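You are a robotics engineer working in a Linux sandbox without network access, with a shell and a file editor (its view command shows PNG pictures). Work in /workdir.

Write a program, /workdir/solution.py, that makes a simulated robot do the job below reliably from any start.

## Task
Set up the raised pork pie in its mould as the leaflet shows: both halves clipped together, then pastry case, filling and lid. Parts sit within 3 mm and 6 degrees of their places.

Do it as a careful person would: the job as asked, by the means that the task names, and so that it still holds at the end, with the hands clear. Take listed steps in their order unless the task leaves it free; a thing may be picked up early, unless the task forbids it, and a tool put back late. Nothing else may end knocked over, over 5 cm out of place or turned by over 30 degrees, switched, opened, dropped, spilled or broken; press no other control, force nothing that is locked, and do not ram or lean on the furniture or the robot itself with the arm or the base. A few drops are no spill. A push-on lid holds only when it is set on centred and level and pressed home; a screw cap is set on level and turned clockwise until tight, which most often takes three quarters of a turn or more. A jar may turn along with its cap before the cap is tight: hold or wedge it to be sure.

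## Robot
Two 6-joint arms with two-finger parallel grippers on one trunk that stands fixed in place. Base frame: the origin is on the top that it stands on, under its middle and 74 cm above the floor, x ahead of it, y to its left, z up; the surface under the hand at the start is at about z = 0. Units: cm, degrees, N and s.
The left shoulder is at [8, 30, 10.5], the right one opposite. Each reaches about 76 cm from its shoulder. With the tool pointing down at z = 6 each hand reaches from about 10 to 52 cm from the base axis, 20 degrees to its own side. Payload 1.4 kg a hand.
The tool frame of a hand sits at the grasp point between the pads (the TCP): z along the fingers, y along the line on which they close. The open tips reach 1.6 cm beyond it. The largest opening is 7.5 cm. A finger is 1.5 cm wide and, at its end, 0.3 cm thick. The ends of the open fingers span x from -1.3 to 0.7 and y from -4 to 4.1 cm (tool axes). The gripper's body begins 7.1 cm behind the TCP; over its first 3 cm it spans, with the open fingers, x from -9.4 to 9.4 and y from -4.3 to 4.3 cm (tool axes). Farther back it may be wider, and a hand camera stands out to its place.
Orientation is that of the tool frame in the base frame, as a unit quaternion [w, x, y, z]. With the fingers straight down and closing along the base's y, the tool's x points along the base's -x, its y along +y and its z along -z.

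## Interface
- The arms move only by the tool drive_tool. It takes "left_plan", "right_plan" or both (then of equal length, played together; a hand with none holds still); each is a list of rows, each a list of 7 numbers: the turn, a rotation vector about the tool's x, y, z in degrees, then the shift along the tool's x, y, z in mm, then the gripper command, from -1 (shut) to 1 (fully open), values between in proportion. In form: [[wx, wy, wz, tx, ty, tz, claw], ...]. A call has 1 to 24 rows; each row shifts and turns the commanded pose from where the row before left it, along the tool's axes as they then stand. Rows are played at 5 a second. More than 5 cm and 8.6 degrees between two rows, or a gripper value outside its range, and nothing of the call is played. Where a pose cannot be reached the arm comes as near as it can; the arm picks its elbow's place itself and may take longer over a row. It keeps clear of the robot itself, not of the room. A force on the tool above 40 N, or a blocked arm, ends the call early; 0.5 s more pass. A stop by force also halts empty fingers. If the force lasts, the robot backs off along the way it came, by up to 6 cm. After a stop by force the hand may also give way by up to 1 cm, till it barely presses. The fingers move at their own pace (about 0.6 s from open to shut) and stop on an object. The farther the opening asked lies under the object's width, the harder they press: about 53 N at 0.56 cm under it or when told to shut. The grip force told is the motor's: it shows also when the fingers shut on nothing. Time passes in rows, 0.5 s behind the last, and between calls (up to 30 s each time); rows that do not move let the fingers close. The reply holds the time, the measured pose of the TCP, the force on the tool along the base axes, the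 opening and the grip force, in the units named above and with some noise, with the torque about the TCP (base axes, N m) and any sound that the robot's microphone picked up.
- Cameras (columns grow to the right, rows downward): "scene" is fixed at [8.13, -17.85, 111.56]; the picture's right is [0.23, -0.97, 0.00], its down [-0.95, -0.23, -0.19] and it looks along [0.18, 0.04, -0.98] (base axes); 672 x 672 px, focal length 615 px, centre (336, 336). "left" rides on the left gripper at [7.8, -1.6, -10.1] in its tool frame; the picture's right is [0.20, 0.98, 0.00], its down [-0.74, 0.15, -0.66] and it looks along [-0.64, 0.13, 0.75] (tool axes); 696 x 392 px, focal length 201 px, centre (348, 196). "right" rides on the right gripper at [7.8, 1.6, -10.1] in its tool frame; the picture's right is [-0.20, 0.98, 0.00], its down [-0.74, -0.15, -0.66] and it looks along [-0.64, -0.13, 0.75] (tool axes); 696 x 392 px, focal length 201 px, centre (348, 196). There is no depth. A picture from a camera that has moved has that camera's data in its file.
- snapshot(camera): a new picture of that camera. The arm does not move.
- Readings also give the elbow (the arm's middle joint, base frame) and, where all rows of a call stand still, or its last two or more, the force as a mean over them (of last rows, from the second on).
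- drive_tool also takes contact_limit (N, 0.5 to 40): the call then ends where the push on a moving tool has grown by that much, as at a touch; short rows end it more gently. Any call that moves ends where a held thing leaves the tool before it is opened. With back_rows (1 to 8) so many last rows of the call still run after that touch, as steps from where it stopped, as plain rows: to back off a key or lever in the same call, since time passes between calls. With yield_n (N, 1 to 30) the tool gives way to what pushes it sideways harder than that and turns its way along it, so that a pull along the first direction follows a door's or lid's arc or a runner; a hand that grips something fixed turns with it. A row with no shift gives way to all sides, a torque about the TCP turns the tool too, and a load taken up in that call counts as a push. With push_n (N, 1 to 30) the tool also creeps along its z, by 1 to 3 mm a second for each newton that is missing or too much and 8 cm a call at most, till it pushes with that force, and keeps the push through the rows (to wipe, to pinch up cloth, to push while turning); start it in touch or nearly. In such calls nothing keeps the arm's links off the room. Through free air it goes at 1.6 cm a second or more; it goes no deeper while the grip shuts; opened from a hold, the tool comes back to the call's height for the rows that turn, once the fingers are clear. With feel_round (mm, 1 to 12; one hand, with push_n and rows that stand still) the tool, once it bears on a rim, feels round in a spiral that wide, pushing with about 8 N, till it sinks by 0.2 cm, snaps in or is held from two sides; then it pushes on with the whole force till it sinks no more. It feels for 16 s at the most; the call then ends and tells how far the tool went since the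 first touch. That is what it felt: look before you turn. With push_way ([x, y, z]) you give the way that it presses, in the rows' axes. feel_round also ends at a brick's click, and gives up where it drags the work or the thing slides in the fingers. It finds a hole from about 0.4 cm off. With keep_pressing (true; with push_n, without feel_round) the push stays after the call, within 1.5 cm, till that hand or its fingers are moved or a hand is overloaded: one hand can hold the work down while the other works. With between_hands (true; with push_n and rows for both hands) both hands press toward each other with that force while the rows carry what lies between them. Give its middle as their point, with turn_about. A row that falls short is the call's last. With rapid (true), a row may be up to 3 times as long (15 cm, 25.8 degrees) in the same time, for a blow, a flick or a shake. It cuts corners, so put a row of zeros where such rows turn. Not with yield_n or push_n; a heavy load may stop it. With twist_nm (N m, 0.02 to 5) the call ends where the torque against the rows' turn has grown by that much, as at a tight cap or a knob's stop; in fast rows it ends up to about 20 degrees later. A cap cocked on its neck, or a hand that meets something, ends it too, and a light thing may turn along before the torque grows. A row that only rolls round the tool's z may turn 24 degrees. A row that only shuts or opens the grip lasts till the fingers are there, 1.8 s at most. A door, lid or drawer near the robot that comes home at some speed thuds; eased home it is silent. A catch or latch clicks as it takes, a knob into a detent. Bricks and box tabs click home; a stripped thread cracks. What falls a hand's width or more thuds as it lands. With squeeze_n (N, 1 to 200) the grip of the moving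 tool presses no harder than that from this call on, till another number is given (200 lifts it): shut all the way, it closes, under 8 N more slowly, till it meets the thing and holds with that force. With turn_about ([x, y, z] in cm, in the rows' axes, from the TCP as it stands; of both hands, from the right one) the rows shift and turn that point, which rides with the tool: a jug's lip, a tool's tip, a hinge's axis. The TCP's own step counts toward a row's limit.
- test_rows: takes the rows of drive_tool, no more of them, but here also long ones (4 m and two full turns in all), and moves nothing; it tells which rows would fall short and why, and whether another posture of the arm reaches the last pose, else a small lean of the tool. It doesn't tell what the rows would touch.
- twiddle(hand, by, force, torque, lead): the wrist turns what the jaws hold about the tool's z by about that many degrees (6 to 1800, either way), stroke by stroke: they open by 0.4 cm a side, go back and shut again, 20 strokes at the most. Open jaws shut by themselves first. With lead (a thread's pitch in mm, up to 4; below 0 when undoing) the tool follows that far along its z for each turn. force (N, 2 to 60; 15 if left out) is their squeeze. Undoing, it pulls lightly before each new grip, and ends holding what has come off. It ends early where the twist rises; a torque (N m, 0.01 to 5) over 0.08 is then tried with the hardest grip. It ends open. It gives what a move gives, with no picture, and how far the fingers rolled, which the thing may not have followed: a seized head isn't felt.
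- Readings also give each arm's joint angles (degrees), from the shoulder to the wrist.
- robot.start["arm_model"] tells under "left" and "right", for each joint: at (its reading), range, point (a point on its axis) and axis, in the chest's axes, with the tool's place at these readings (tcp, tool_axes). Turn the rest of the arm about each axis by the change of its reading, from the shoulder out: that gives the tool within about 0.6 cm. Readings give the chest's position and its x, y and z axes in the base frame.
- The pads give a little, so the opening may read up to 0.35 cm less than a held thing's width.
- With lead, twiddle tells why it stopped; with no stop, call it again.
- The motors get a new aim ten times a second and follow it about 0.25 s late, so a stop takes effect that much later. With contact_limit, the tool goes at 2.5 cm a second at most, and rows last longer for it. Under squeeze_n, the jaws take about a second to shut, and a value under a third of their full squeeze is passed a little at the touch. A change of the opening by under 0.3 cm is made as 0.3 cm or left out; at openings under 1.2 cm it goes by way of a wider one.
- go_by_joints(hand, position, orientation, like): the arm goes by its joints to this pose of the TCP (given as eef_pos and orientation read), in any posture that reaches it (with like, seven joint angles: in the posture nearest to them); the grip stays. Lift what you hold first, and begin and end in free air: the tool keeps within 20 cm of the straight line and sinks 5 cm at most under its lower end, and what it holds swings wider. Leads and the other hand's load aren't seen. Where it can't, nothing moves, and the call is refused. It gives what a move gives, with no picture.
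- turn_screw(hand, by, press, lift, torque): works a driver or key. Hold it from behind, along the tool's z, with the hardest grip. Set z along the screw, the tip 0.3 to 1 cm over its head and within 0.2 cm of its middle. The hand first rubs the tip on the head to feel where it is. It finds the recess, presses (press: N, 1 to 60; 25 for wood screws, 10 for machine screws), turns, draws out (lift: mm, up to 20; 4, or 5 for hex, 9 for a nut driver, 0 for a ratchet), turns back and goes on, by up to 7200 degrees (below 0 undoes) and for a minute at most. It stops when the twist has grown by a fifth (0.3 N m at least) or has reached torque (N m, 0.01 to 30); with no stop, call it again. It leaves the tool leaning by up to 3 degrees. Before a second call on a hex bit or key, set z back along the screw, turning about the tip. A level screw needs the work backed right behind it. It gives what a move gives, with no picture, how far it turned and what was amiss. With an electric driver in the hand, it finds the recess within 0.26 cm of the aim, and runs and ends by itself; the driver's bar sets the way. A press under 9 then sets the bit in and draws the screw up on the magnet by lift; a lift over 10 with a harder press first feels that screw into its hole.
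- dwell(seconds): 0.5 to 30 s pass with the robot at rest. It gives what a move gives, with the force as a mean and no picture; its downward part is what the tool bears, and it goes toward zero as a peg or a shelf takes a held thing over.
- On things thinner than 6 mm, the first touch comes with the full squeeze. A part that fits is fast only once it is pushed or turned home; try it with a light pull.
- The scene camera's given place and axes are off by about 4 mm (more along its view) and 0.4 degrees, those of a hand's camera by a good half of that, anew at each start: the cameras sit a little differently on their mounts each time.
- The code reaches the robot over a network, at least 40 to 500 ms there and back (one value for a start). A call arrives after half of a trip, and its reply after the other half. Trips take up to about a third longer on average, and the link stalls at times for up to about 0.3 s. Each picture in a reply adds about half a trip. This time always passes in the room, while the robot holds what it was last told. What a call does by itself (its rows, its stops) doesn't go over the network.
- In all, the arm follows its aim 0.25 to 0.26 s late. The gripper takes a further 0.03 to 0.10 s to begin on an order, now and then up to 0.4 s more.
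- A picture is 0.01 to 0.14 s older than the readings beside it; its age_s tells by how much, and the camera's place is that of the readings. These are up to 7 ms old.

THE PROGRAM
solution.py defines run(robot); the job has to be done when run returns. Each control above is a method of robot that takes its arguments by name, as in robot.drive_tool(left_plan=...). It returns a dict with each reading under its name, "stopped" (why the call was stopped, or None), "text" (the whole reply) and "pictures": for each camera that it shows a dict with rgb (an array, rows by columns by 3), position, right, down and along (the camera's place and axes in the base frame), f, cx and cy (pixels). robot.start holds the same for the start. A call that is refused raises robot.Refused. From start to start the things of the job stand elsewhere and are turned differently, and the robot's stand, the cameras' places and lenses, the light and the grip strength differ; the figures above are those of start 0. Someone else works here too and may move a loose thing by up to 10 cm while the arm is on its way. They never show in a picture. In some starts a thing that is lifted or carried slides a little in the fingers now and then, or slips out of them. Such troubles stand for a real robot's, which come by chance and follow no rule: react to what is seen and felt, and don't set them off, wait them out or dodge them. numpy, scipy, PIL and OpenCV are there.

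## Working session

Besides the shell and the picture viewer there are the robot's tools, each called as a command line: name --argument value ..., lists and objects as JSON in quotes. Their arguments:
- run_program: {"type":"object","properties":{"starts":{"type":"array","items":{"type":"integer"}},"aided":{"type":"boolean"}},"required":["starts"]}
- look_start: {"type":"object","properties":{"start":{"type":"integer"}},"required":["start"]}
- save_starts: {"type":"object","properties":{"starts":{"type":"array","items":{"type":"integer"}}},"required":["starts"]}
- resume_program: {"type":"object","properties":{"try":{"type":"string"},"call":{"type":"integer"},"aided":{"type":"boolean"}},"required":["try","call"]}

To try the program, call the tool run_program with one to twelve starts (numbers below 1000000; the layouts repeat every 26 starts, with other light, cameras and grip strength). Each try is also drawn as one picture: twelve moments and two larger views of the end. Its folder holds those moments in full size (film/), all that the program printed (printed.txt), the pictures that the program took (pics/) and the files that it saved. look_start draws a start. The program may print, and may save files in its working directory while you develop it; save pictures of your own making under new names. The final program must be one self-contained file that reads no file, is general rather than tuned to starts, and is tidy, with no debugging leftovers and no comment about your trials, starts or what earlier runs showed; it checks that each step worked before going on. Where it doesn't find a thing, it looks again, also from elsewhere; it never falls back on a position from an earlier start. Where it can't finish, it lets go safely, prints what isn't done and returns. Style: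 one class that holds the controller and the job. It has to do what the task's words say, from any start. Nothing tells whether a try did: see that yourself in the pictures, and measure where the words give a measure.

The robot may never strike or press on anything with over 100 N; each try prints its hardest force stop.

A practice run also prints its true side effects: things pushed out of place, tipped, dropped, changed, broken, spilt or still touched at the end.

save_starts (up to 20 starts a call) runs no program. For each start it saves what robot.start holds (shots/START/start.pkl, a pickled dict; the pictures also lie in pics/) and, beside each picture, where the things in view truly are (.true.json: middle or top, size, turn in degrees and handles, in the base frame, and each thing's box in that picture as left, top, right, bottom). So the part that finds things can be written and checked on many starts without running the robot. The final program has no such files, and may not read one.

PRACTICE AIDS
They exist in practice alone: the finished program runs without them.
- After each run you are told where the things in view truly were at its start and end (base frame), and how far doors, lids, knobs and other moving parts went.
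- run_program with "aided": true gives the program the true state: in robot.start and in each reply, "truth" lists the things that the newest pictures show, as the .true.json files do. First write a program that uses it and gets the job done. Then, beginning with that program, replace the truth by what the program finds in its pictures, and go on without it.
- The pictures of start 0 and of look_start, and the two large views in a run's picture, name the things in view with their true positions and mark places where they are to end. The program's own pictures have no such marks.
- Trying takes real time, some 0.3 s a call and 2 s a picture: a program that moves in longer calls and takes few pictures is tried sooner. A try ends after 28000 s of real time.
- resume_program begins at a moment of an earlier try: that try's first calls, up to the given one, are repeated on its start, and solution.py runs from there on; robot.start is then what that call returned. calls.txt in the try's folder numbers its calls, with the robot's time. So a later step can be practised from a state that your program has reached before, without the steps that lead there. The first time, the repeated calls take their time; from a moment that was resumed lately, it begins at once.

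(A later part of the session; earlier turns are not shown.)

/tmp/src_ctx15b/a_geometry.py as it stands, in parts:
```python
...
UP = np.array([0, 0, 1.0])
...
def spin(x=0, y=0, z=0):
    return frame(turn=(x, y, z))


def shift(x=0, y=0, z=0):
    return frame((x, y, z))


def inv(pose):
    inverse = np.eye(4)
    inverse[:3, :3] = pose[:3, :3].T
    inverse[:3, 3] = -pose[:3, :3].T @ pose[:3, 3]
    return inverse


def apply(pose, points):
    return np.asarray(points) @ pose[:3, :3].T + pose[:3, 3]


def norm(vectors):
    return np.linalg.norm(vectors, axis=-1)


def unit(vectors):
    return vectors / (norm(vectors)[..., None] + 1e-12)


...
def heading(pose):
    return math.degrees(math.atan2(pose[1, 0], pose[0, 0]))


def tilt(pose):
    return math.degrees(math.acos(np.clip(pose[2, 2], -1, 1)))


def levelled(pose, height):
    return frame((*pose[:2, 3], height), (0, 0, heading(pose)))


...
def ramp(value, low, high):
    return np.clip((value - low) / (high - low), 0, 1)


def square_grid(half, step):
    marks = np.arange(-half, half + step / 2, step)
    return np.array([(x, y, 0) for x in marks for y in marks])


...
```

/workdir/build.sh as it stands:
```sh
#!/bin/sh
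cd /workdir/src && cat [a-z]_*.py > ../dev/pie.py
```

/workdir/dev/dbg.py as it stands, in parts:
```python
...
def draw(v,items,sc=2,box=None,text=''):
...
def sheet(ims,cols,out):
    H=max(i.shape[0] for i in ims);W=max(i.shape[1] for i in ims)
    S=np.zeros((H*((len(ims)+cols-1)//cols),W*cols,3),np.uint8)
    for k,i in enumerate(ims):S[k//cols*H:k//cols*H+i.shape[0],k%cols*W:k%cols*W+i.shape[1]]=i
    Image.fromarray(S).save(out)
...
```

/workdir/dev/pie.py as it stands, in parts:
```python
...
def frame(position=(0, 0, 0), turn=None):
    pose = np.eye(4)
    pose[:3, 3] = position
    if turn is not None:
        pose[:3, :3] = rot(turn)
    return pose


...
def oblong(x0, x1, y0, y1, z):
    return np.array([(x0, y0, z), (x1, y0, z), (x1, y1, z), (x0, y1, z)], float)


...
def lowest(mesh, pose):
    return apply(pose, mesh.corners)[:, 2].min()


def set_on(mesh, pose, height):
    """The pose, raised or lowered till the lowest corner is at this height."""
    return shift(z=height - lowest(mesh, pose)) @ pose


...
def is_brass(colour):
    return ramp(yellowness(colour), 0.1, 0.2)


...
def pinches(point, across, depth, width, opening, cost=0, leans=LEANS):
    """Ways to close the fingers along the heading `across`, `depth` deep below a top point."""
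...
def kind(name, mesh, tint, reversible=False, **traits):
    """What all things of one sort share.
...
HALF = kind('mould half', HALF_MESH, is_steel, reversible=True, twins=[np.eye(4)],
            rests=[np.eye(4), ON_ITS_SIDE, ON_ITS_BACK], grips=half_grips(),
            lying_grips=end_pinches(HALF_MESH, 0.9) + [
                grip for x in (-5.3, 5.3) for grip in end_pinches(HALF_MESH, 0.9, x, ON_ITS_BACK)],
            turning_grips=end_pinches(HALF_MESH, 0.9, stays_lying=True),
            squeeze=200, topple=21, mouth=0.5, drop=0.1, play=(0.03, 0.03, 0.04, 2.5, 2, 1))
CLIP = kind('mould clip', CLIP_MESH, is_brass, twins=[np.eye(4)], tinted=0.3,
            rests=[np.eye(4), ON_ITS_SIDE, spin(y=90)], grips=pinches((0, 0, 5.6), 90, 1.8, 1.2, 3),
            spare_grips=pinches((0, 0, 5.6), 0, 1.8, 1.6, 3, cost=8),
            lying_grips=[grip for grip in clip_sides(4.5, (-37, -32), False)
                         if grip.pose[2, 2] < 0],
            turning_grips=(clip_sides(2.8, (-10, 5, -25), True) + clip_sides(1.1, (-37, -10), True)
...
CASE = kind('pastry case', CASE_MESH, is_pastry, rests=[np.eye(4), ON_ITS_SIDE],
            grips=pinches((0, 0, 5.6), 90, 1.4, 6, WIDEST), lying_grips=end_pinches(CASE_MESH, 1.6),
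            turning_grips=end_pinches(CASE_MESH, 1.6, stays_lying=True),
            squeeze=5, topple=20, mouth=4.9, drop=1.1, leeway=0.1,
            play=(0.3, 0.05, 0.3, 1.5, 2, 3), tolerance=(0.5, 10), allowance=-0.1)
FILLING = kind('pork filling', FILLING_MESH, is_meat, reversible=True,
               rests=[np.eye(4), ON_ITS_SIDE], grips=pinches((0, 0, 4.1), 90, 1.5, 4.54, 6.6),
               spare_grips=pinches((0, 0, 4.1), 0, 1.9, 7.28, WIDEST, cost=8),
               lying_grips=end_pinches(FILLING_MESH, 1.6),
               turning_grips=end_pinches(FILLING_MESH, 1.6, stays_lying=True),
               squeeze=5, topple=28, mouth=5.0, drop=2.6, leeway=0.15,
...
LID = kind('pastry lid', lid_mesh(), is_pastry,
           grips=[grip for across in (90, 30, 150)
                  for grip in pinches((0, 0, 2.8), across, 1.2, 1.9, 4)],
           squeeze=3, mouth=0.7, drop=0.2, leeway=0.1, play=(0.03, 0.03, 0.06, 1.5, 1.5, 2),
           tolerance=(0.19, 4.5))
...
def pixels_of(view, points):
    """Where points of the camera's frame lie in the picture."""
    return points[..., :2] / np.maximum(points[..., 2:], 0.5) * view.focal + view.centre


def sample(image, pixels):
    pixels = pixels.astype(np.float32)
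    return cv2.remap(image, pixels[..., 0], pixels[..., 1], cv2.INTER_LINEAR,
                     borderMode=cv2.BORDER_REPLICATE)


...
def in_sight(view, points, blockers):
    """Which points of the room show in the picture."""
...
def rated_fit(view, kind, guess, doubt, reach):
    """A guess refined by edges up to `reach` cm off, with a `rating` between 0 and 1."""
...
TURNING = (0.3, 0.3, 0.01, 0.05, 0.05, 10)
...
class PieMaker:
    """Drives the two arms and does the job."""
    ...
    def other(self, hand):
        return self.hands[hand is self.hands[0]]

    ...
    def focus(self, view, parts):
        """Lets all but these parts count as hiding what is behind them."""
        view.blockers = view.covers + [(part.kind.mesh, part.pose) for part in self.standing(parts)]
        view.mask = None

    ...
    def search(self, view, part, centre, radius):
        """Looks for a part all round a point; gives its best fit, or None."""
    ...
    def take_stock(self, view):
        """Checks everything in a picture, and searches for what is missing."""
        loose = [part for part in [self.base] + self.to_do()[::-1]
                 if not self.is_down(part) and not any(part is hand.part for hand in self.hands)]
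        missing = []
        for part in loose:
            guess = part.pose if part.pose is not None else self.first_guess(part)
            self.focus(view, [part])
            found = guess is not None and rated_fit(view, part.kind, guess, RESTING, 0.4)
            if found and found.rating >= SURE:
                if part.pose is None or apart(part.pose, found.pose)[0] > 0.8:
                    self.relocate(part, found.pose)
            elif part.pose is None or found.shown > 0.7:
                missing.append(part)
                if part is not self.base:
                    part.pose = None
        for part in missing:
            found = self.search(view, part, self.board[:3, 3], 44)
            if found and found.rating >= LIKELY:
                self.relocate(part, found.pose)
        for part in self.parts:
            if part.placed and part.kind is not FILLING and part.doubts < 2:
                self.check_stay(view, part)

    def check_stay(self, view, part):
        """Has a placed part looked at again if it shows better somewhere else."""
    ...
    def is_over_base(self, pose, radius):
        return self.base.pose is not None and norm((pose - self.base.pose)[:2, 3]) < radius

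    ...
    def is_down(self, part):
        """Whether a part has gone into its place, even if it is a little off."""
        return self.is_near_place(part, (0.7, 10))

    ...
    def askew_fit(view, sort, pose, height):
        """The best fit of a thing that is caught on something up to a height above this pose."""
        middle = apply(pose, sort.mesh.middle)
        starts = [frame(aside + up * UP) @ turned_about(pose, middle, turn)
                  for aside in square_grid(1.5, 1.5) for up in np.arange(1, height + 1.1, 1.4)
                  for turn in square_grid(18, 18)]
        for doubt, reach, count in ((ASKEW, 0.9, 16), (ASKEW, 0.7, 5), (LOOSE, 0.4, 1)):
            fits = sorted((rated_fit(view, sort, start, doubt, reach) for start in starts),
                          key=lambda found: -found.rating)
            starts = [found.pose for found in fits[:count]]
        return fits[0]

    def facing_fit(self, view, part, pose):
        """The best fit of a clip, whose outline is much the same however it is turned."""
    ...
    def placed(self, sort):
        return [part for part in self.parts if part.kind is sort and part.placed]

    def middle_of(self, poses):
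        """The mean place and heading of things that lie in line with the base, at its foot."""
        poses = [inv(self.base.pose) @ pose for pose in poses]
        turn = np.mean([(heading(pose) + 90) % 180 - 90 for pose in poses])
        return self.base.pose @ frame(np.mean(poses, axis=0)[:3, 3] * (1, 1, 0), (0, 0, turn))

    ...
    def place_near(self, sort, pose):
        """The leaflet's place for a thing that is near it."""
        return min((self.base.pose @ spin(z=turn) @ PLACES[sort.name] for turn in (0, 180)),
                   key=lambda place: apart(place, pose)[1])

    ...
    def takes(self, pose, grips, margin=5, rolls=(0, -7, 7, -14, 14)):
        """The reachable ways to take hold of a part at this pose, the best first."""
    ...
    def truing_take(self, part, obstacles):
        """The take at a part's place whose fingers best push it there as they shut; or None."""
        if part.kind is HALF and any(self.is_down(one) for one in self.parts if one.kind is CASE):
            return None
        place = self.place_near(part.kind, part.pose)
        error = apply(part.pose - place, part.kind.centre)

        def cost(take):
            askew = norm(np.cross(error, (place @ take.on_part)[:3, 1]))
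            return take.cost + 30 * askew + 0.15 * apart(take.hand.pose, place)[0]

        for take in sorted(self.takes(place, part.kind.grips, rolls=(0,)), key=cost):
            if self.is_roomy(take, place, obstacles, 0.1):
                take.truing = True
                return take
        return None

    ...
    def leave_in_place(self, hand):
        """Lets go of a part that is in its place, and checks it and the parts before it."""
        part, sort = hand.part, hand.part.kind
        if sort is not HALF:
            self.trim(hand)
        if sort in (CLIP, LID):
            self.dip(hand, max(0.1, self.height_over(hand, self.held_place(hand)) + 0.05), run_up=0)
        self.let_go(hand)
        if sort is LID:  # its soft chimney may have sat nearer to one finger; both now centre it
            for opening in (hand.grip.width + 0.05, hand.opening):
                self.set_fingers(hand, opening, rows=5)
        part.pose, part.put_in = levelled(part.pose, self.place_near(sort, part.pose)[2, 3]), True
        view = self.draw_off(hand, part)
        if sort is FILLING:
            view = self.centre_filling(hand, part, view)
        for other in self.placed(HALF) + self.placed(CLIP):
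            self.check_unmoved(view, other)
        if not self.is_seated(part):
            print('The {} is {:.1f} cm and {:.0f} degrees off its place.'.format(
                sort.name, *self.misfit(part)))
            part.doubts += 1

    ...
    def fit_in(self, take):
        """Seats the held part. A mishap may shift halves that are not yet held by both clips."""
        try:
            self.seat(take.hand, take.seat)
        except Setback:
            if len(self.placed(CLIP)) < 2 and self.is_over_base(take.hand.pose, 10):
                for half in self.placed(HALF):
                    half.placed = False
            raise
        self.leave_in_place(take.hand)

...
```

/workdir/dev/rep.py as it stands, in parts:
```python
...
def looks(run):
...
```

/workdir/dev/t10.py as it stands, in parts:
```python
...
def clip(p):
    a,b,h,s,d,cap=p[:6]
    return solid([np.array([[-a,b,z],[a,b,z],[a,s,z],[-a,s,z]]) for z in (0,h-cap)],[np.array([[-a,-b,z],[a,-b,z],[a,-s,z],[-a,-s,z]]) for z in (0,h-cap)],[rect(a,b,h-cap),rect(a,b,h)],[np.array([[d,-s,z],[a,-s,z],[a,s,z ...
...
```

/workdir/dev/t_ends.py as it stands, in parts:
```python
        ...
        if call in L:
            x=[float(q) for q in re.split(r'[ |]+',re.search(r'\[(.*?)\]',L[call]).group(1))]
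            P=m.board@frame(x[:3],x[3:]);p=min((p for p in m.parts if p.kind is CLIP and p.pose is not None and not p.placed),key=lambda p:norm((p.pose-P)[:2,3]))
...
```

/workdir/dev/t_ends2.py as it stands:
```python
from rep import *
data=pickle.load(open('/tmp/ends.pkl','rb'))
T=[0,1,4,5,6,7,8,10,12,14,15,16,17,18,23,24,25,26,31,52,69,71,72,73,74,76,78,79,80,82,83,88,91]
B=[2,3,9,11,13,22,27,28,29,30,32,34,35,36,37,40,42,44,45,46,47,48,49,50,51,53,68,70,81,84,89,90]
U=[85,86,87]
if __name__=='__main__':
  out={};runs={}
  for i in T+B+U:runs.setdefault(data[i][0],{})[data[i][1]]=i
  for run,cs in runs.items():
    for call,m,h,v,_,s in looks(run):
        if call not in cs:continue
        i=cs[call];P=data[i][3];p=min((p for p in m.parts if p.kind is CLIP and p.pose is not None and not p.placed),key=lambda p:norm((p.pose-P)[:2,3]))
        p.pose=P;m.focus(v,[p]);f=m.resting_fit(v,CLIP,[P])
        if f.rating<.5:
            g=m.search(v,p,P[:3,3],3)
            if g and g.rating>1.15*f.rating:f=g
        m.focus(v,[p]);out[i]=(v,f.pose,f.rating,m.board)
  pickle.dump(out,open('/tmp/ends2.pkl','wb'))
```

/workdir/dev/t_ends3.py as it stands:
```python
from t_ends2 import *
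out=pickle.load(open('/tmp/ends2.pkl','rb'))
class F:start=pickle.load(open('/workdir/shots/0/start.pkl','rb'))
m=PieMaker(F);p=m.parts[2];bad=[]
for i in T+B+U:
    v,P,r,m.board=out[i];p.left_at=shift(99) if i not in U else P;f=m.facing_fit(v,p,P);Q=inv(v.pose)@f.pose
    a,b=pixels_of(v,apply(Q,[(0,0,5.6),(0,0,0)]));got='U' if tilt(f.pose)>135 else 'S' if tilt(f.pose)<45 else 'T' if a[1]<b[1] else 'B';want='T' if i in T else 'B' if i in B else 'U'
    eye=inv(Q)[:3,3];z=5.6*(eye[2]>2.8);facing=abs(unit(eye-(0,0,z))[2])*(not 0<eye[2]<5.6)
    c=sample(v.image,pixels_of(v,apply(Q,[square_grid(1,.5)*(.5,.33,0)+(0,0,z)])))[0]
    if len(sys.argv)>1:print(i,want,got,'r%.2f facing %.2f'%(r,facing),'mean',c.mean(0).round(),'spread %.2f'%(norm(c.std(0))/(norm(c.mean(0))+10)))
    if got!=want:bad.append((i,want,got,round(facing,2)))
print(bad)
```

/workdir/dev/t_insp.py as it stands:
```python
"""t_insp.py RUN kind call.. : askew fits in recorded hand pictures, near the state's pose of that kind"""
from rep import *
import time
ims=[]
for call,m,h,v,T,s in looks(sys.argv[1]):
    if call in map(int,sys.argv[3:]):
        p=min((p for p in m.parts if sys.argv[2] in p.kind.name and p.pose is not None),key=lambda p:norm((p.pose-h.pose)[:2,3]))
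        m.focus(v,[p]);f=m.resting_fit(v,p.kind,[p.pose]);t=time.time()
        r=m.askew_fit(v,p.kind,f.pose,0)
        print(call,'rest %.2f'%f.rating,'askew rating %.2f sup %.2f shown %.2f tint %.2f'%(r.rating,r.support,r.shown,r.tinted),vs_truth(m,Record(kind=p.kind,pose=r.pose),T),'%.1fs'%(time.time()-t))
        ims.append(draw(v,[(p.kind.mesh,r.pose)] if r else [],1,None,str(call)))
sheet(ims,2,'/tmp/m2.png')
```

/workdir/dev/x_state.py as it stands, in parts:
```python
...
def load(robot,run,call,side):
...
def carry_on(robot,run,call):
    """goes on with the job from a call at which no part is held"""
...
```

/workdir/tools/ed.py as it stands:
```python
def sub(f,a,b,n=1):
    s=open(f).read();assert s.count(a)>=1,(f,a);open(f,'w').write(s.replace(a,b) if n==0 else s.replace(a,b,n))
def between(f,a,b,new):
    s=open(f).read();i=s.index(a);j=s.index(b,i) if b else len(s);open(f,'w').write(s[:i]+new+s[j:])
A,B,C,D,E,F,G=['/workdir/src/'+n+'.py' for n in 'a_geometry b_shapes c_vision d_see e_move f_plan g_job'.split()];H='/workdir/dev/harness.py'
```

```bash
cd /workdir; PYTHONPATH=tools python3 - <<'EOF'
from ed import *
between(C,'def clip_looks(',None,'''def colours_on(view, pose, points):
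    return sample(view.image, pixels_of(view, apply(inv(view.pose) @ pose, points)))


def is_pale_brass(colour):
    return ramp(colour[..., 1] / (colour[..., 0] + 1), 0.55, 0.75) * is_brass(colour)


def clip_looks(view, pose):
    """How well a clip at this pose explains the picture, by its dark slot and its nearer end.

    The cap mirrors the light if it is on top and is of one colour otherwise; the foot is open.
    """
    eye = apply(inv(pose), view.pose[:3, 3])
    side, end = np.sign(eye[0]), np.sign(eye[2] - 2.8)
    stripes = [np.linspace((0.8 * side, y, 2.5), (0.8 * side, y, 4.8), 8) for y in (0, -0.45, 0.45)]
    middle, *flanks = colours_on(view, pose, stripes).mean((1, 2)) + 1
    merit = -0.15 * side * ramp(1 - middle / min(flanks), 0.08, 0.3)
    face = square_grid(1, 0.5) * (0.5, 0.33, 0) + (2.8 + 2.8 * end) * UP
    colours = colours_on(view, pose, [face])[0]
    if abs(pose[2, 2]) > 0.7:
        corners = colours_on(view, pose, [oblong(-0.65, 0.65, -0.45, 0.45, face[0, 2])])
        capped = ramp(is_pale_brass(colours).mean(), 0.15, 0.6)
        return merit + 0.2 * is_pale_brass(corners).mean() + 0.3 * end * (capped - 0.5)
    capped = ramp(norm(colours.std(0)) / (norm(colours.mean(0)) + 10), 0.17, 0.1)
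    telling = (ramp(abs(unit(eye - face.mean(0))[2]), 0.3, 0.6)
               * in_sight(view, apply(pose, face), view.blockers).all())
    return merit + 0.3 * telling * end * (capped - 0.5)

''')
between(D,'''        if tilt(pose) < 45:
            turn = heading(known)''','''        return max((rated_fit(view, CLIP''','''        ends = [np.eye(4)] + [shift(z=5.6) @ spin(y=180)] * (part.left_at is not None)
        if abs(pose[2, 2]) > 0.7:
            pose = levelled(pose, lowest(CLIP.mesh, pose)) if pose[2, 2] < 0 else pose
            turns = heading(known) - heading(pose) + np.arange(0, 360, 20)
        else:
            turns = range(0, 360, 90)
        poses = [set_on(CLIP.mesh, pose @ end @ spin(z=turn), lowest(CLIP.mesh, pose))
                 for end in ends for turn in turns]
''')
EOF
grep -n "def levelled" -A8 src/a_geometry.py; grep -n "def is_flat" -A22 src/a_geometry.py; grep -n "def heading" -A8 src/a_geometry.py; cat dev/t_clip.py | head -30
```

```text
90:def levelled(pose, height):
91-    return frame((*pose[:2, 3], height), (0, 0, heading(pose)))
92-
93-
94-def laid_flat(pose, point):
95-    """The pose turned about a point till the steepest of its axes is vertical."""
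96-    axis = np.abs(pose[2, :3]).argmax()
97-    return swung(pose, point, pose[:3, axis] * np.sign(pose[2, axis]), UP)
98-
100:def is_flat(pose):
101-    return np.abs(pose[2, :3]).max() > math.cos(math.radians(1.5))
102-
103-
104-def ramp(value, low, high):
105-    return np.clip((value - low) / (high - low), 0, 1)
106-
107-
108-def square_grid(half, step):
109-    marks = np.arange(-half, half + step / 2, step)
110-    return np.array([(x, y, 0) for x in marks for y in marks])
111-
112-
113-def eased(length, pace, braking):
114-    """Shares of a way, in steps up to `pace` long that grow from a creep and shrink to one."""
115-    for count in itertools.count(2):
116-        steps = np.minimum(pace, 0.25 * np.minimum(1.7 ** np.arange(count),
117-                                                   braking ** np.arange(count)[::-1]))
118-        if steps.sum() >= length:
119-            return np.cumsum(steps) / steps.sum()
120-
121-
122-# ---------------------------------------------------------------- arms
82:def heading(pose):
83-    return math.degrees(math.atan2(pose[1, 0], pose[0, 0]))
84-
85-
86-def tilt(pose):
87-    return math.degrees(math.acos(np.clip(pose[2, 2], -1, 1)))
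88-
89-
90-def levelled(pose, height):
from rep import *
from t_bias import mkview
def slot(view,pose):
    end=np.sign(apply(inv(pose),view.pose[:3,3])[0])
    pts=np.array([[(.8*end,y,z) for z in np.linspace(2.5,4.8,8)] for y in(0,-.45,.45)])
    c=sample(view.image,pixels_of(view,apply(inv(view.pose)@pose,pts))).sum(-1).mean(1)
    return -end*ramp(1-c[0]/c[1:].min(),.08,.3)
def cap(view,pose):
    pts=np.array([oblong(-.65,.65,-.45,.45,5.6),oblong(-.95,.95,-.75,.75,5.6)])
    c=sample(view.image,pixels_of(view,apply(inv(view.pose)@pose,pts)))
    return (ramp(c[0,:,1]/(c[0,:,0]+1),.55,.75)*is_brass(c[0])).mean()
for o in pickle.load(open('/tmp/clip.pkl','rb')):
    v=mkview(o);P=max((rated_fit(v,CLIP,o['true']@shift(x,y),RESTING,.5) for x in(-1,0,1) for y in(-1,0,1)),key=lambda f:f.rating);P=levelled(P.pose,1.5);P[:3,:3]=o['true'][:3,:3]
    R=[rated_fit(v,CLIP,P@spin(z=a),(.3,.3,.01,.05,.05,10),.3) for a in range(10,360,20)];out=[]
    for w,u in((.15,0),(.15,.2)):
        sc=[(f.support+w*slot(v,f.pose)+u*cap(v,f.pose),heading(inv(P)@f.pose)) for f in R]
        out.append('%.2f'%(max(s for s,a in sc if abs(a)<12)-max(s for s,a in sc if abs(a)>20)))
    print(o['run'][1:3]+o['run'][9:],o['call'],*out,end=' | ')
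```

```bash
cd /workdir; PYTHONPATH=tools python3 - <<'EOF'
from ed import *
between(D,'''        ends = [np.eye(4)] + [shift(z=5.6)''','''        return max((rated_fit(view, CLIP''','''        turns = range(0, 360, 90)
        if abs(pose[2, 2]) > 0.7:
            turns = heading(known) - heading(pose) + np.arange(0, 360, 20)
        poses = [set_on(CLIP.mesh, pose @ end @ spin(z=turn), lowest(CLIP.mesh, pose))
                 for end in (np.eye(4), shift(z=5.6) @ spin(y=180)) for turn in turns]
''')
EOF
./build.sh; cd dev; export OMP_NUM_THREADS=1; python3 t_ends3.py; cat > t_ends4.py <<'EOF'
"""margin of upright over upturned in the looks at standing clips"""
from rep import *
import re
res=[]
for f in sorted(glob.glob('/workdir/runs/04[2-8]*/dev.log')+glob.glob('/workdir/runs/05*/dev.log')):
    run=f.split('/')[-2];lines=open(f).read().split('\n')
    L={int(l.split()[0]):l for k,l in enumerate(lines) if re.search(r'inspect clip.* 0/(0|180)\)',l) and 'facing' in lines[k-1]}
    if not L:continue
    try:
      for call,m,h,v,T,s in looks(run):
        if call in L:
            x=[float(q) for q in re.split(r'[ |]+',re.search(r'\[(.*?)\]',L[call]).group(1))]
            P=m.board@frame(x[:3],x[3:]);p=min((p for p in m.parts if p.kind is CLIP and p.pose is not None and not p.placed),key=lambda p:norm((p.pose-P)[:2,3]))
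            m.focus(v,[p]);sc=[]
            for end in (np.eye(4), shift(z=5.6) @ spin(y=180)):
                R=[rated_fit(v,CLIP,P@end@spin(z=a),TURNING,.3) for a in (0,90,180,270)];sc.append(max(r.support+clip_looks(v,r.pose) for r in R))
            res.append((round(float(sc[0]-sc[1]),2),run,call,L[call].split()[-1]))
    except Exception as e:print(run,repr(e)[:80])
res.sort();print(len(res),res[:12],np.median([r[0] for r in res]))
EOF
python3 t_ends4.py
```

```text
[(17, 'T', 'B', np.float64(0.33)), (26, 'T', 'B', np.float64(0.44)), (72, 'T', 'B', np.float64(0.62)), (73, 'T', 'B', np.float64(0.73)), (74, 'T', 'B', np.float64(0.68)), (76, 'T', 'B', np.float64(0.61)), (78, 'T', 'B', np.float64(0.68)), (37, 'B', 'T', np.float64(0.54)), (44, 'B', 'T', np.float64(0.27)), (47, 'B', 'S', np.float64(0.94)), (53, 'B', 'T', np.float64(0.11))]
131 [(-0.35, '052_start188', 341, '0/180)'), (-0.32, '052_start188', 558, '0/180)'), (-0.25, '052_start188', 450, '0/180)'), (0.26, '048_start153', 105, '0/0)'), (0.27, '048_start149', 172, '0/0)'), (0.28, '052_start188', 136, '0/0)'), (0.29, '048_start144', 121, '0/0)'), (0.29, '052_start183', 80, '0/0)'), (0.29, '052_start184', 133, '0/0)'), (0.3, '042_start110', 144, '0/0)'), (0.3, '047_start136', 84, '0/0)'), (0.3, '050_start167', 85, '0/0)')] 0.37
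```

```bash
cd /workdir/dev; export OMP_NUM_THREADS=1; cat > /tmp/t4.py <<'EOF'
import sys;sys.path.insert(0,'/workdir/dev')
from t_ends2 import *
out=pickle.load(open('/tmp/ends2.pkl','rb'))
class F:start=pickle.load(open('/workdir/shots/0/start.pkl','rb'))
m=PieMaker(F);p=m.parts[2];ims=[]
for i in (17,72,73,74,76,78,37,47):
    v,P,r,m.board=out[i];p.left_at=shift(99);f=m.facing_fit(v,p,P)
    c=pixels_of(v,apply(inv(v.pose),apply(P,CLIP.centre)));x,y=np.clip(c,45,(650,346)).round();box=(x-45,y-45,x+45,y+45)
    ims.append(draw(v,[(CLIP.mesh,f.pose)],3,box,f'{i} {f.support:.2f}'));print(i,data[i][0],data[i][1],data[i][4],(inv(m.board)@f.pose)[:3,3],f.pose[2,:3])
sheet(ims,4,'/tmp/m.png')
EOF
python3 /tmp/t4.py
```

```text
17 048_start149 190 90/90) [ 16.62 -10.76   2.3 ] [-1.  0. -0.]
72 050_start171 221 22/90) [-49.35  -9.02   0.6 ] [-0.  1. -0.]
73 050_start171 223 90/90) [-49.64  -8.89   0.6 ] [ 0. -1. -0.]
74 050_start171 225 90/90) [-49.79  -9.63   0.6 ] [0. 1. 0.]
76 050_start171 244 85/90) [-50.89  -8.42   0.6 ] [ 0. -1. -0.]
78 050_start171 336 68/90) [-51.01  -8.4    0.6 ] [ 0.  1. -0.]
37 050_start165 199 2/90) [10.72  2.85  2.1 ] [0. 1. 0.]
47 050_start165 296 0/90) [ 9.38 -1.63  1.5 ] [-0. -0.  1.]
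```

View /tmp/m.png

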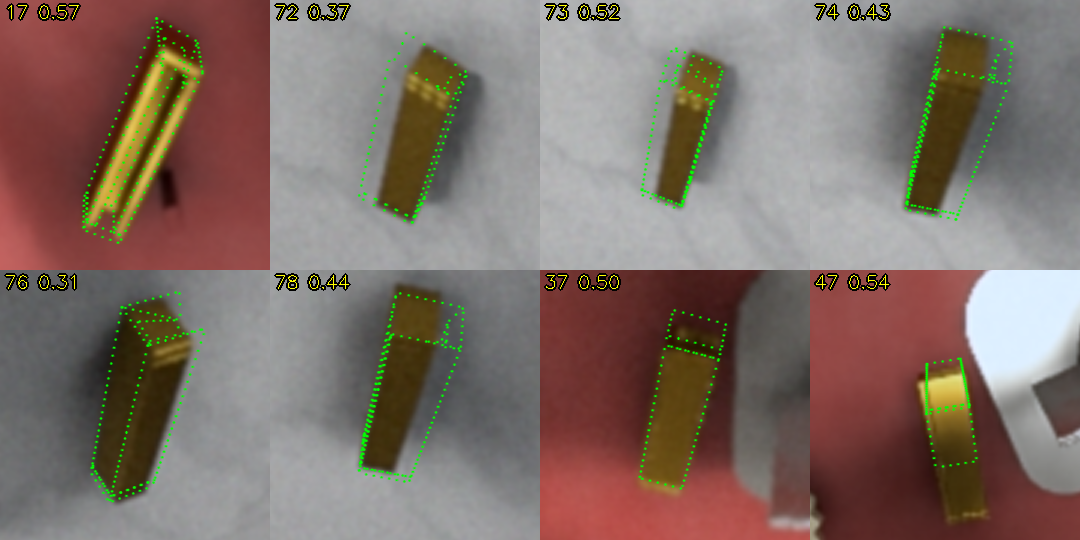

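```bash
cd /workdir/dev; export OMP_NUM_THREADS=1; grep "inspect lid\|SETBACK" ../runs/048_start149/dev.log | tail -12 | cut -c1-110; python3 t_insp.py 052_start188 half 868 887; python3 t_insp.py 050_start165 clip 132;  grep "inspect lid" ../runs/049*/dev.log | cut -c1-120
```

```text
507  SETBACK the pastry lid is not in sight
514  SETBACK the pastry lid is not where it was
522  SETBACK the pastry lid is not where it was
529  SETBACK the pastry lid is not where it was
554  SETBACK the pastry lid is not in sight
561  SETBACK the pastry lid is not where it was
569  SETBACK the pastry lid is not where it was
576  SETBACK the pastry lid is not where it was
601  SETBACK the pastry lid is not in sight
608  SETBACK the pastry lid is not where it was
616  SETBACK the pastry lid is not where it was
623  SETBACK the pastry lid is not where it was
868 rest 0.19 askew rating 0.30 sup 0.30 shown 1.00 tint 1.00 (array([21.17, -1.64, -2.12]), -176.19800601268355, (29, 0)) 0.9s
887 rest 0.12 askew rating 0.35 sup 0.35 shown 0.96 tint 1.00 (array([ 17.27, -23.84,  -0.18]), -138.89309409449504, (46, 0)) 1.0s
132 rest 0.16 askew rating 0.56 sup 0.56 shown 1.00 tint 1.00 (array([-2.07, -1.38,  3.38]), 89.83863275348568, (31, 90)) 0.6s
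  6  inspect lid 0.21 [14.92 -7.56 2.27|5.3 29.4 171.5] e(-0.1 -0.0 0.1 -0 20/19)
 35  inspect lid 0.52 [-0.00 0.12 7.12|-0.1 0.1 179.9] e(-0.1 -0.1 -0.1 0 0/0)
```

```bash
cd /workdir/dev; export OMP_NUM_THREADS=1; python3 t_insp.py 048_start149 lid 514 522 529 561 569 608; cd ..; for d in runs/04[278]_* runs/05[02]_*; do grep -A4 "take half.*TRUE-UP" $d/dev.log >/dev/null && awk -v r=$d '/SEATED half/{s=$0} /fingers 0 /{if(t){print r; print "  before",substr(s,1,200); t=0; w=1}} /take half.*TRUE-UP/{t=1} /take (clip|case|fill|lid)/{t=0} /take half/&&!/TRUE-UP/{t=0} /SEATED half/{if(w){print "  after ",substr($0,1,200);w=0}}' $d/dev.log; done | sed 's/ s0\.[0-9]*//; s/\[.*\]//; s/SEATED half//' | head -80
```

```text
514 rest 0.23 askew rating 0.51 sup 0.51 shown 1.00 tint 1.00 (array([-0.06, -0.01,  0.02]), -0.5133304953998277, (19, 19)) 1.0s
522 rest 0.01 askew rating 0.25 sup 0.26 shown 1.00 tint 0.96 (array([-1.35,  0.74,  0.53]), 15.691722941983684, (24, 19)) 1.0s
529 rest 0.00 askew rating 0.11 sup 0.29 shown 0.22 tint 1.00 (array([ 6.57, 13.92,  0.57]), 21.22903625874673, (24, 19)) 0.7s
561 rest 0.24 askew rating 0.49 sup 0.49 shown 1.00 tint 1.00 (array([-0.09, -0.03,  0.05]), -0.6058470396268945, (20, 19)) 1.0s
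569 rest 0.01 askew rating 0.26 sup 0.26 shown 1.00 tint 0.98 (array([-1.25,  0.65,  0.45]), 15.555493672175842, (24, 19)) 0.9s
608 rest 0.19 askew rating 0.49 sup 0.49 shown 1.00 tint 1.00 (array([-0.06, -0.  ,  0.02]), -0.5128196167496526, (19, 19)) 1.0s
runs/047_start109
  before  49   False 0.36 0.7  TRUE hal(0.2 -0.25 0.0 0/0)
  after   60   True 0.11 0.4  TRUE hal(0 -0.05 0.0 0/0)
runs/048_start148
  before  55   False 0.31 0.3  TRUE hal(-0.2 0.35 0.0 1/0)
  after   68   True 0.07 2.1  TRUE hal(-0.1 -0.05 0.0 2/0)
runs/048_start149
  before  95   False 0.46 0.2  TRUE hal(0 -0.35 0.0 0/0) hal(0 -0.25 0.4 0/1)
  after  104   True 0.10 0.3  TRUE hal(0.1 -0.05 0.0 -1/0) hal(0.1 0.45 0.0 -3/0)
runs/048_start149
  before 111   False 0.49 1.8  TRUE hal(0.1 -0.05 0.0 -1/0) hal(0.1 0.45 0.0 -3/0)
  after  120   True 0.02 0.2  TRUE hal(0.07 -0.15 0.0 0/0) hal(0.03 0.05 0.0 -1/0)
runs/048_start152
  before 189   False 0.29 1.8  TRUE hal(0 0.05 0.0 0/0) hal(0 -0.05 0.0 0/0) cli(0.05 0 0.0 0/0) cli(-0.05 0 0.0 0/0) cas(0.1 0.1 0.0 -2/0)
  after  208   False 0.26 0.9  TRUE hal(-0.1 -0.05 0.0 2/0) hal(-0.1 -0.25 0.0 2/0) cli(-0.05 0 0.0 2/0) cli(-0.15 -0.4 0.0 2/0) cas(-0.2 -0.3 0.0 0/0)
runs/048_start152
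  before 208   False 0.26 0.9  TRUE hal(-0.1 -0.05 0.0 2/0) hal(-0.1 -0.25 0.0 2/0) cli(-0.05 0 0.0 2/0) cli(-0.15 -0.4 0.0 2/0) cas(-0.2 -0.3 0.0 0/0)
  after  226   True 0.23 2.0  TRUE hal(-0.2 -0.05 0.0 3/0) hal(0 -0.25 0.0 3/0) cli(-0.05 0.2 0.0 3/0) cli(-0.15 -0.5 0.0 3/0) cas(-0.2 -0.3 0.0 3/0)
runs/050_start156
  before  97   False 0.29 0.9  TRUE hal(0 -0.15 0.0 2/0) hal(-0.1 0.25 0.0 1/0) cli(5 1.6 0.4 -40/33)
  after  109   True 0.06 0.1  TRUE hal(-0.1 -0.45 0.0 -3/0) hal(-0.1 -0.05 0.0 0/0) cli(5.5 1.1 -1.8 -71/90)
runs/050_start156
  before 156   False 0.67 5.4  TRUE hal(0.1 -0.65 0.0 -5/0) hal(0 0.25 0.0 0/0) cli(5.5 1.1 -1.8 -71/90) cli(-3.9 0.2 -0.8 -71/72)
  after  165   True 0.10 1.2  TRUE hal(0 -0.05 0.0 1/0) hal(0 0.35 0.0 1/0) cli(4.8 1.6 -1.8 -66/90) cli(-5.8 -0.1 -1.8 -65/90)
runs/050_start159
  before 172   False 0.26 0.6  TRUE hal(-0.1 0.15 0.0 1/0) hal(0 -0.05 0.0 1/0) cli(4 -1.3 0.5 -14/18)
  after  184   True 0.14 0.8  TRUE hal(-0.1 0.05 0.0 0/0) hal(0 -0.15 0.0 0/0) cli(4 -1.3 0.5 -14/18)
runs/050_start165
  before  49   False 0.38 1.8  TRUE hal(0.2 -0.35 0.0 -1/0)
  after   58   True 0.20 1.7  TRUE hal(-0.07 -0.05 0.0 0/0)
runs/052_start188
  before  65   False 0.25 1.3  TRUE hal(0 -0.15 0.0 1/0)
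  after   74   True 0.20 1.2  TRUE hal(-0.07 -0.05 0.0 -2/0)
runs/052_start188
  before 157   False 0.26 0.4  TRUE hal(0.07 -0.05 0.0 0/0) hal(-0.07 -0.15 0.0 -1/0)
  after  170   True 0.15 1.7  TRUE hal(0.16 0.45 0.0 -5/0) hal(-0.07 0.05 0.0 -2/0)
runs/052_start188
  before 179   False 0.54 5.5  TRUE hal(0.16 0.45 0.0 -5/0) hal(-0.07 0.05 0.0 -2/0)
  after  192   True 0.10 1.7  TRUE hal(0.17 0.05 0.0 -1/0) hal(0.14 -0.45 0.0 2/0)
runs/052_start188
  before 432   False 0.30 3.4  TRUE hal(0.17 0.05 0.0 -2/0) hal(0.04 -0.45 0.0 2/0)
  after  441   True 0.13 0.0  TRUE hal(0.04 0.15 0.0 -1/0) hal(-0.14 -0.06 0.0 0/0)
runs/052_start203
  before 115   False 0.26 0.6  TRUE hal(-0.1 -0.05 0.0 -1/0) hal(-0.2 0.15 0.0 0/0)
  after  130   True 0.08 1.4  TRUE hal(-0.1 -0.15 0.0 2/0) hal(-0.1 0.05 0.0 1/0)
```

```bash
cd /workdir; PYTHONPATH=tools python3 - <<'EOF'
from ed import *
sub(C,"ramp(abs(unit(eye - face.mean(0))[2]), 0.3, 0.6)","ramp(abs(unit(eye - face.mean(0))[2]), 0.35, 0.6)")
sub(B,"CLIP = kind('mould clip'","""FLANGE_GRIPS = [grip for x in (-6.1, 6.1) for grip in pinches((x, 0, 5.2), 90, 1.5, 0.4, 2.6)]
CLIP = kind('mould clip'""")
between(F,'''        """The take at a part's place whose fingers best''','''        error = apply(part.pose - place''','''        """The take at a part's place whose fingers best push it there as they shut; or None.

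        Two halves are pinched together by their flanges, so that neither shoves the other.
        """
        paired = part.kind is HALF and all(self.is_down(half) for half in self.parts[:2])
        grips = FLANGE_GRIPS if paired else part.kind.grips
        place = self.place_near(part.kind, part.pose)
''')
sub(F,"for take in sorted(self.takes(place, part.kind.grips, rolls=(0,)), key=cost):","for take in sorted(self.takes(place, grips, rolls=(0,)), key=cost):")
sub(D,'''        """The best fit of a thing that is caught on something up to a height above this pose."""''','''        """A good fit of a thing that is caught on something up to so high over a pose; or None."""''')
sub(D,'''            starts = [found.pose for found in fits[:count]]
        return fits[0]
''','''            starts = [found.pose for found in fits[:count]]
        return fits[0] if fits[0].rating > 0.4 else None
''')
sub(F,'''    def middle_of(self''','''    def unlocked(self, *sorts):
        """The placed parts of these kinds, but for halves that are held by both clips."""
        return [part for sort in sorts for part in self.placed(sort)
                if sort is not HALF or len(self.placed(CLIP)) < 2]

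    def middle_of(self''')
sub(D,'''        for part in self.parts:
            if part.placed and part.kind is not FILLING and part.doubts < 2:
                self.check_stay(view, part)
''','''        for part in self.unlocked(HALF, CLIP, CASE, LID):
            if part.doubts < 2:
                self.check_stay(view, part)
''')
sub(G,"for other in self.placed(HALF) + self.placed(CLIP):\n            self.check_unmoved","for other in self.unlocked(HALF, CLIP):\n            self.check_unmoved")
sub(G,'''            if len(self.placed(CLIP)) < 2 and self.is_over_base(take.hand.pose, 10):
                for half in self.placed(HALF):
''','''            if self.is_over_base(take.hand.pose, 10):
                for half in self.unlocked(HALF):
''')
EOF
./build.sh; sed -n 170,176p runs/052_start188/calls.txt; cat > solution.py <<'EOF'
import sys
sys.path.insert(0,'/workdir/dev')
from x_state import *
def run(robot): carry_on(robot,'052_start188',174)
EOF
grep -n "def carry_on" -A3 dev/x_state.py >/dev/null; python3 - <<'EOF'
import pickle
S=pickle.load(open('/workdir/runs/052_start188/states.pkl','rb'))
q=[q for q in S if q['call']<=174][-1];print(q['call'],[(n,pl) for n,_,pl in q['parts']])
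EOF
```

```text
170 452.1 s snapshot
171 458.8 s drive_tool
172 464.2 s drive_tool
173 469.6 s drive_tool
174 470.6 s drive_tool
175 470.7 s snapshot
176 476.3 s drive_tool
170 [('base', False), ('half', False), ('half', False), ('clip', False), ('clip', False), ('case', False), ('filling', False), ('lid', False)]
```

```bash
cd /workdir; cat solution.py; ls runs | tail -15
```

```text
import sys
sys.path.insert(0,'/workdir/dev')
from x_state import *
def run(robot): carry_on(robot,'052_start188',174)
050_start165
050_start167
050_start171
050_start181
051_start163
052_start183
052_start184
052_start188
052_start189
052_start191
052_start197
052_start199
052_start201
052_start203
052_start205
```

resume_program --try "052_start188" --call 174 --aided true

```text
start 188: the program ran to its end; ended at 1398 s after 385 calls; force stops 0; side effects: none; picture: runs/053_start188/film.png
truly, at the start (base frame, cm): mould half middle [39.3, 27.6, 4.1], turned 98.0 degrees; mould half middle [47.5, 21.9, 4.1], turned 99.0 degrees; mould clip middle [24.5, 16.0, 4.3], turned -90.0 degrees; mould clip middle [24.5, -10.0, 4.3], turned -90.0 degrees; pastry case middle [45.7, -3.2, 4.3], turned -102.0 degrees; pork filling middle [24.2, -18.5, 3.6], turned -90.0 degrees; pastry lid middle [33.5, -17.0, 3.7], turned -90.0 degrees; mould base middle [34.0, 3.0, 1.9], turned -90.0 degrees; red prep board middle [34.0, 3.0, 1.8], turned -90.0 degrees; pork pie leaflet middle [64.3, -5.4, 13.3], turned -87.0 degrees
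truly, at the end (base frame, cm): mould half middle [36.0, 2.8, 4.4], turned -89.0 degrees; mould half middle [32.5, 2.8, 4.4], turned 91.0 degrees; mould clip middle [34.4, -3.4, 4.6], turned -89.0 degrees; mould clip middle [34.1, 9.0, 4.6], turned 91.0 degrees; pastry case middle [34.2, 2.7, 5.0], turned -81.0 degrees; pork filling middle [34.2, 2.7, 4.8], turned -79.0 degrees; pastry lid middle [34.1, 2.9, 8.6], turned -88.0 degrees
Setback: the mould clip has slipped out.
The pie is set up.
```

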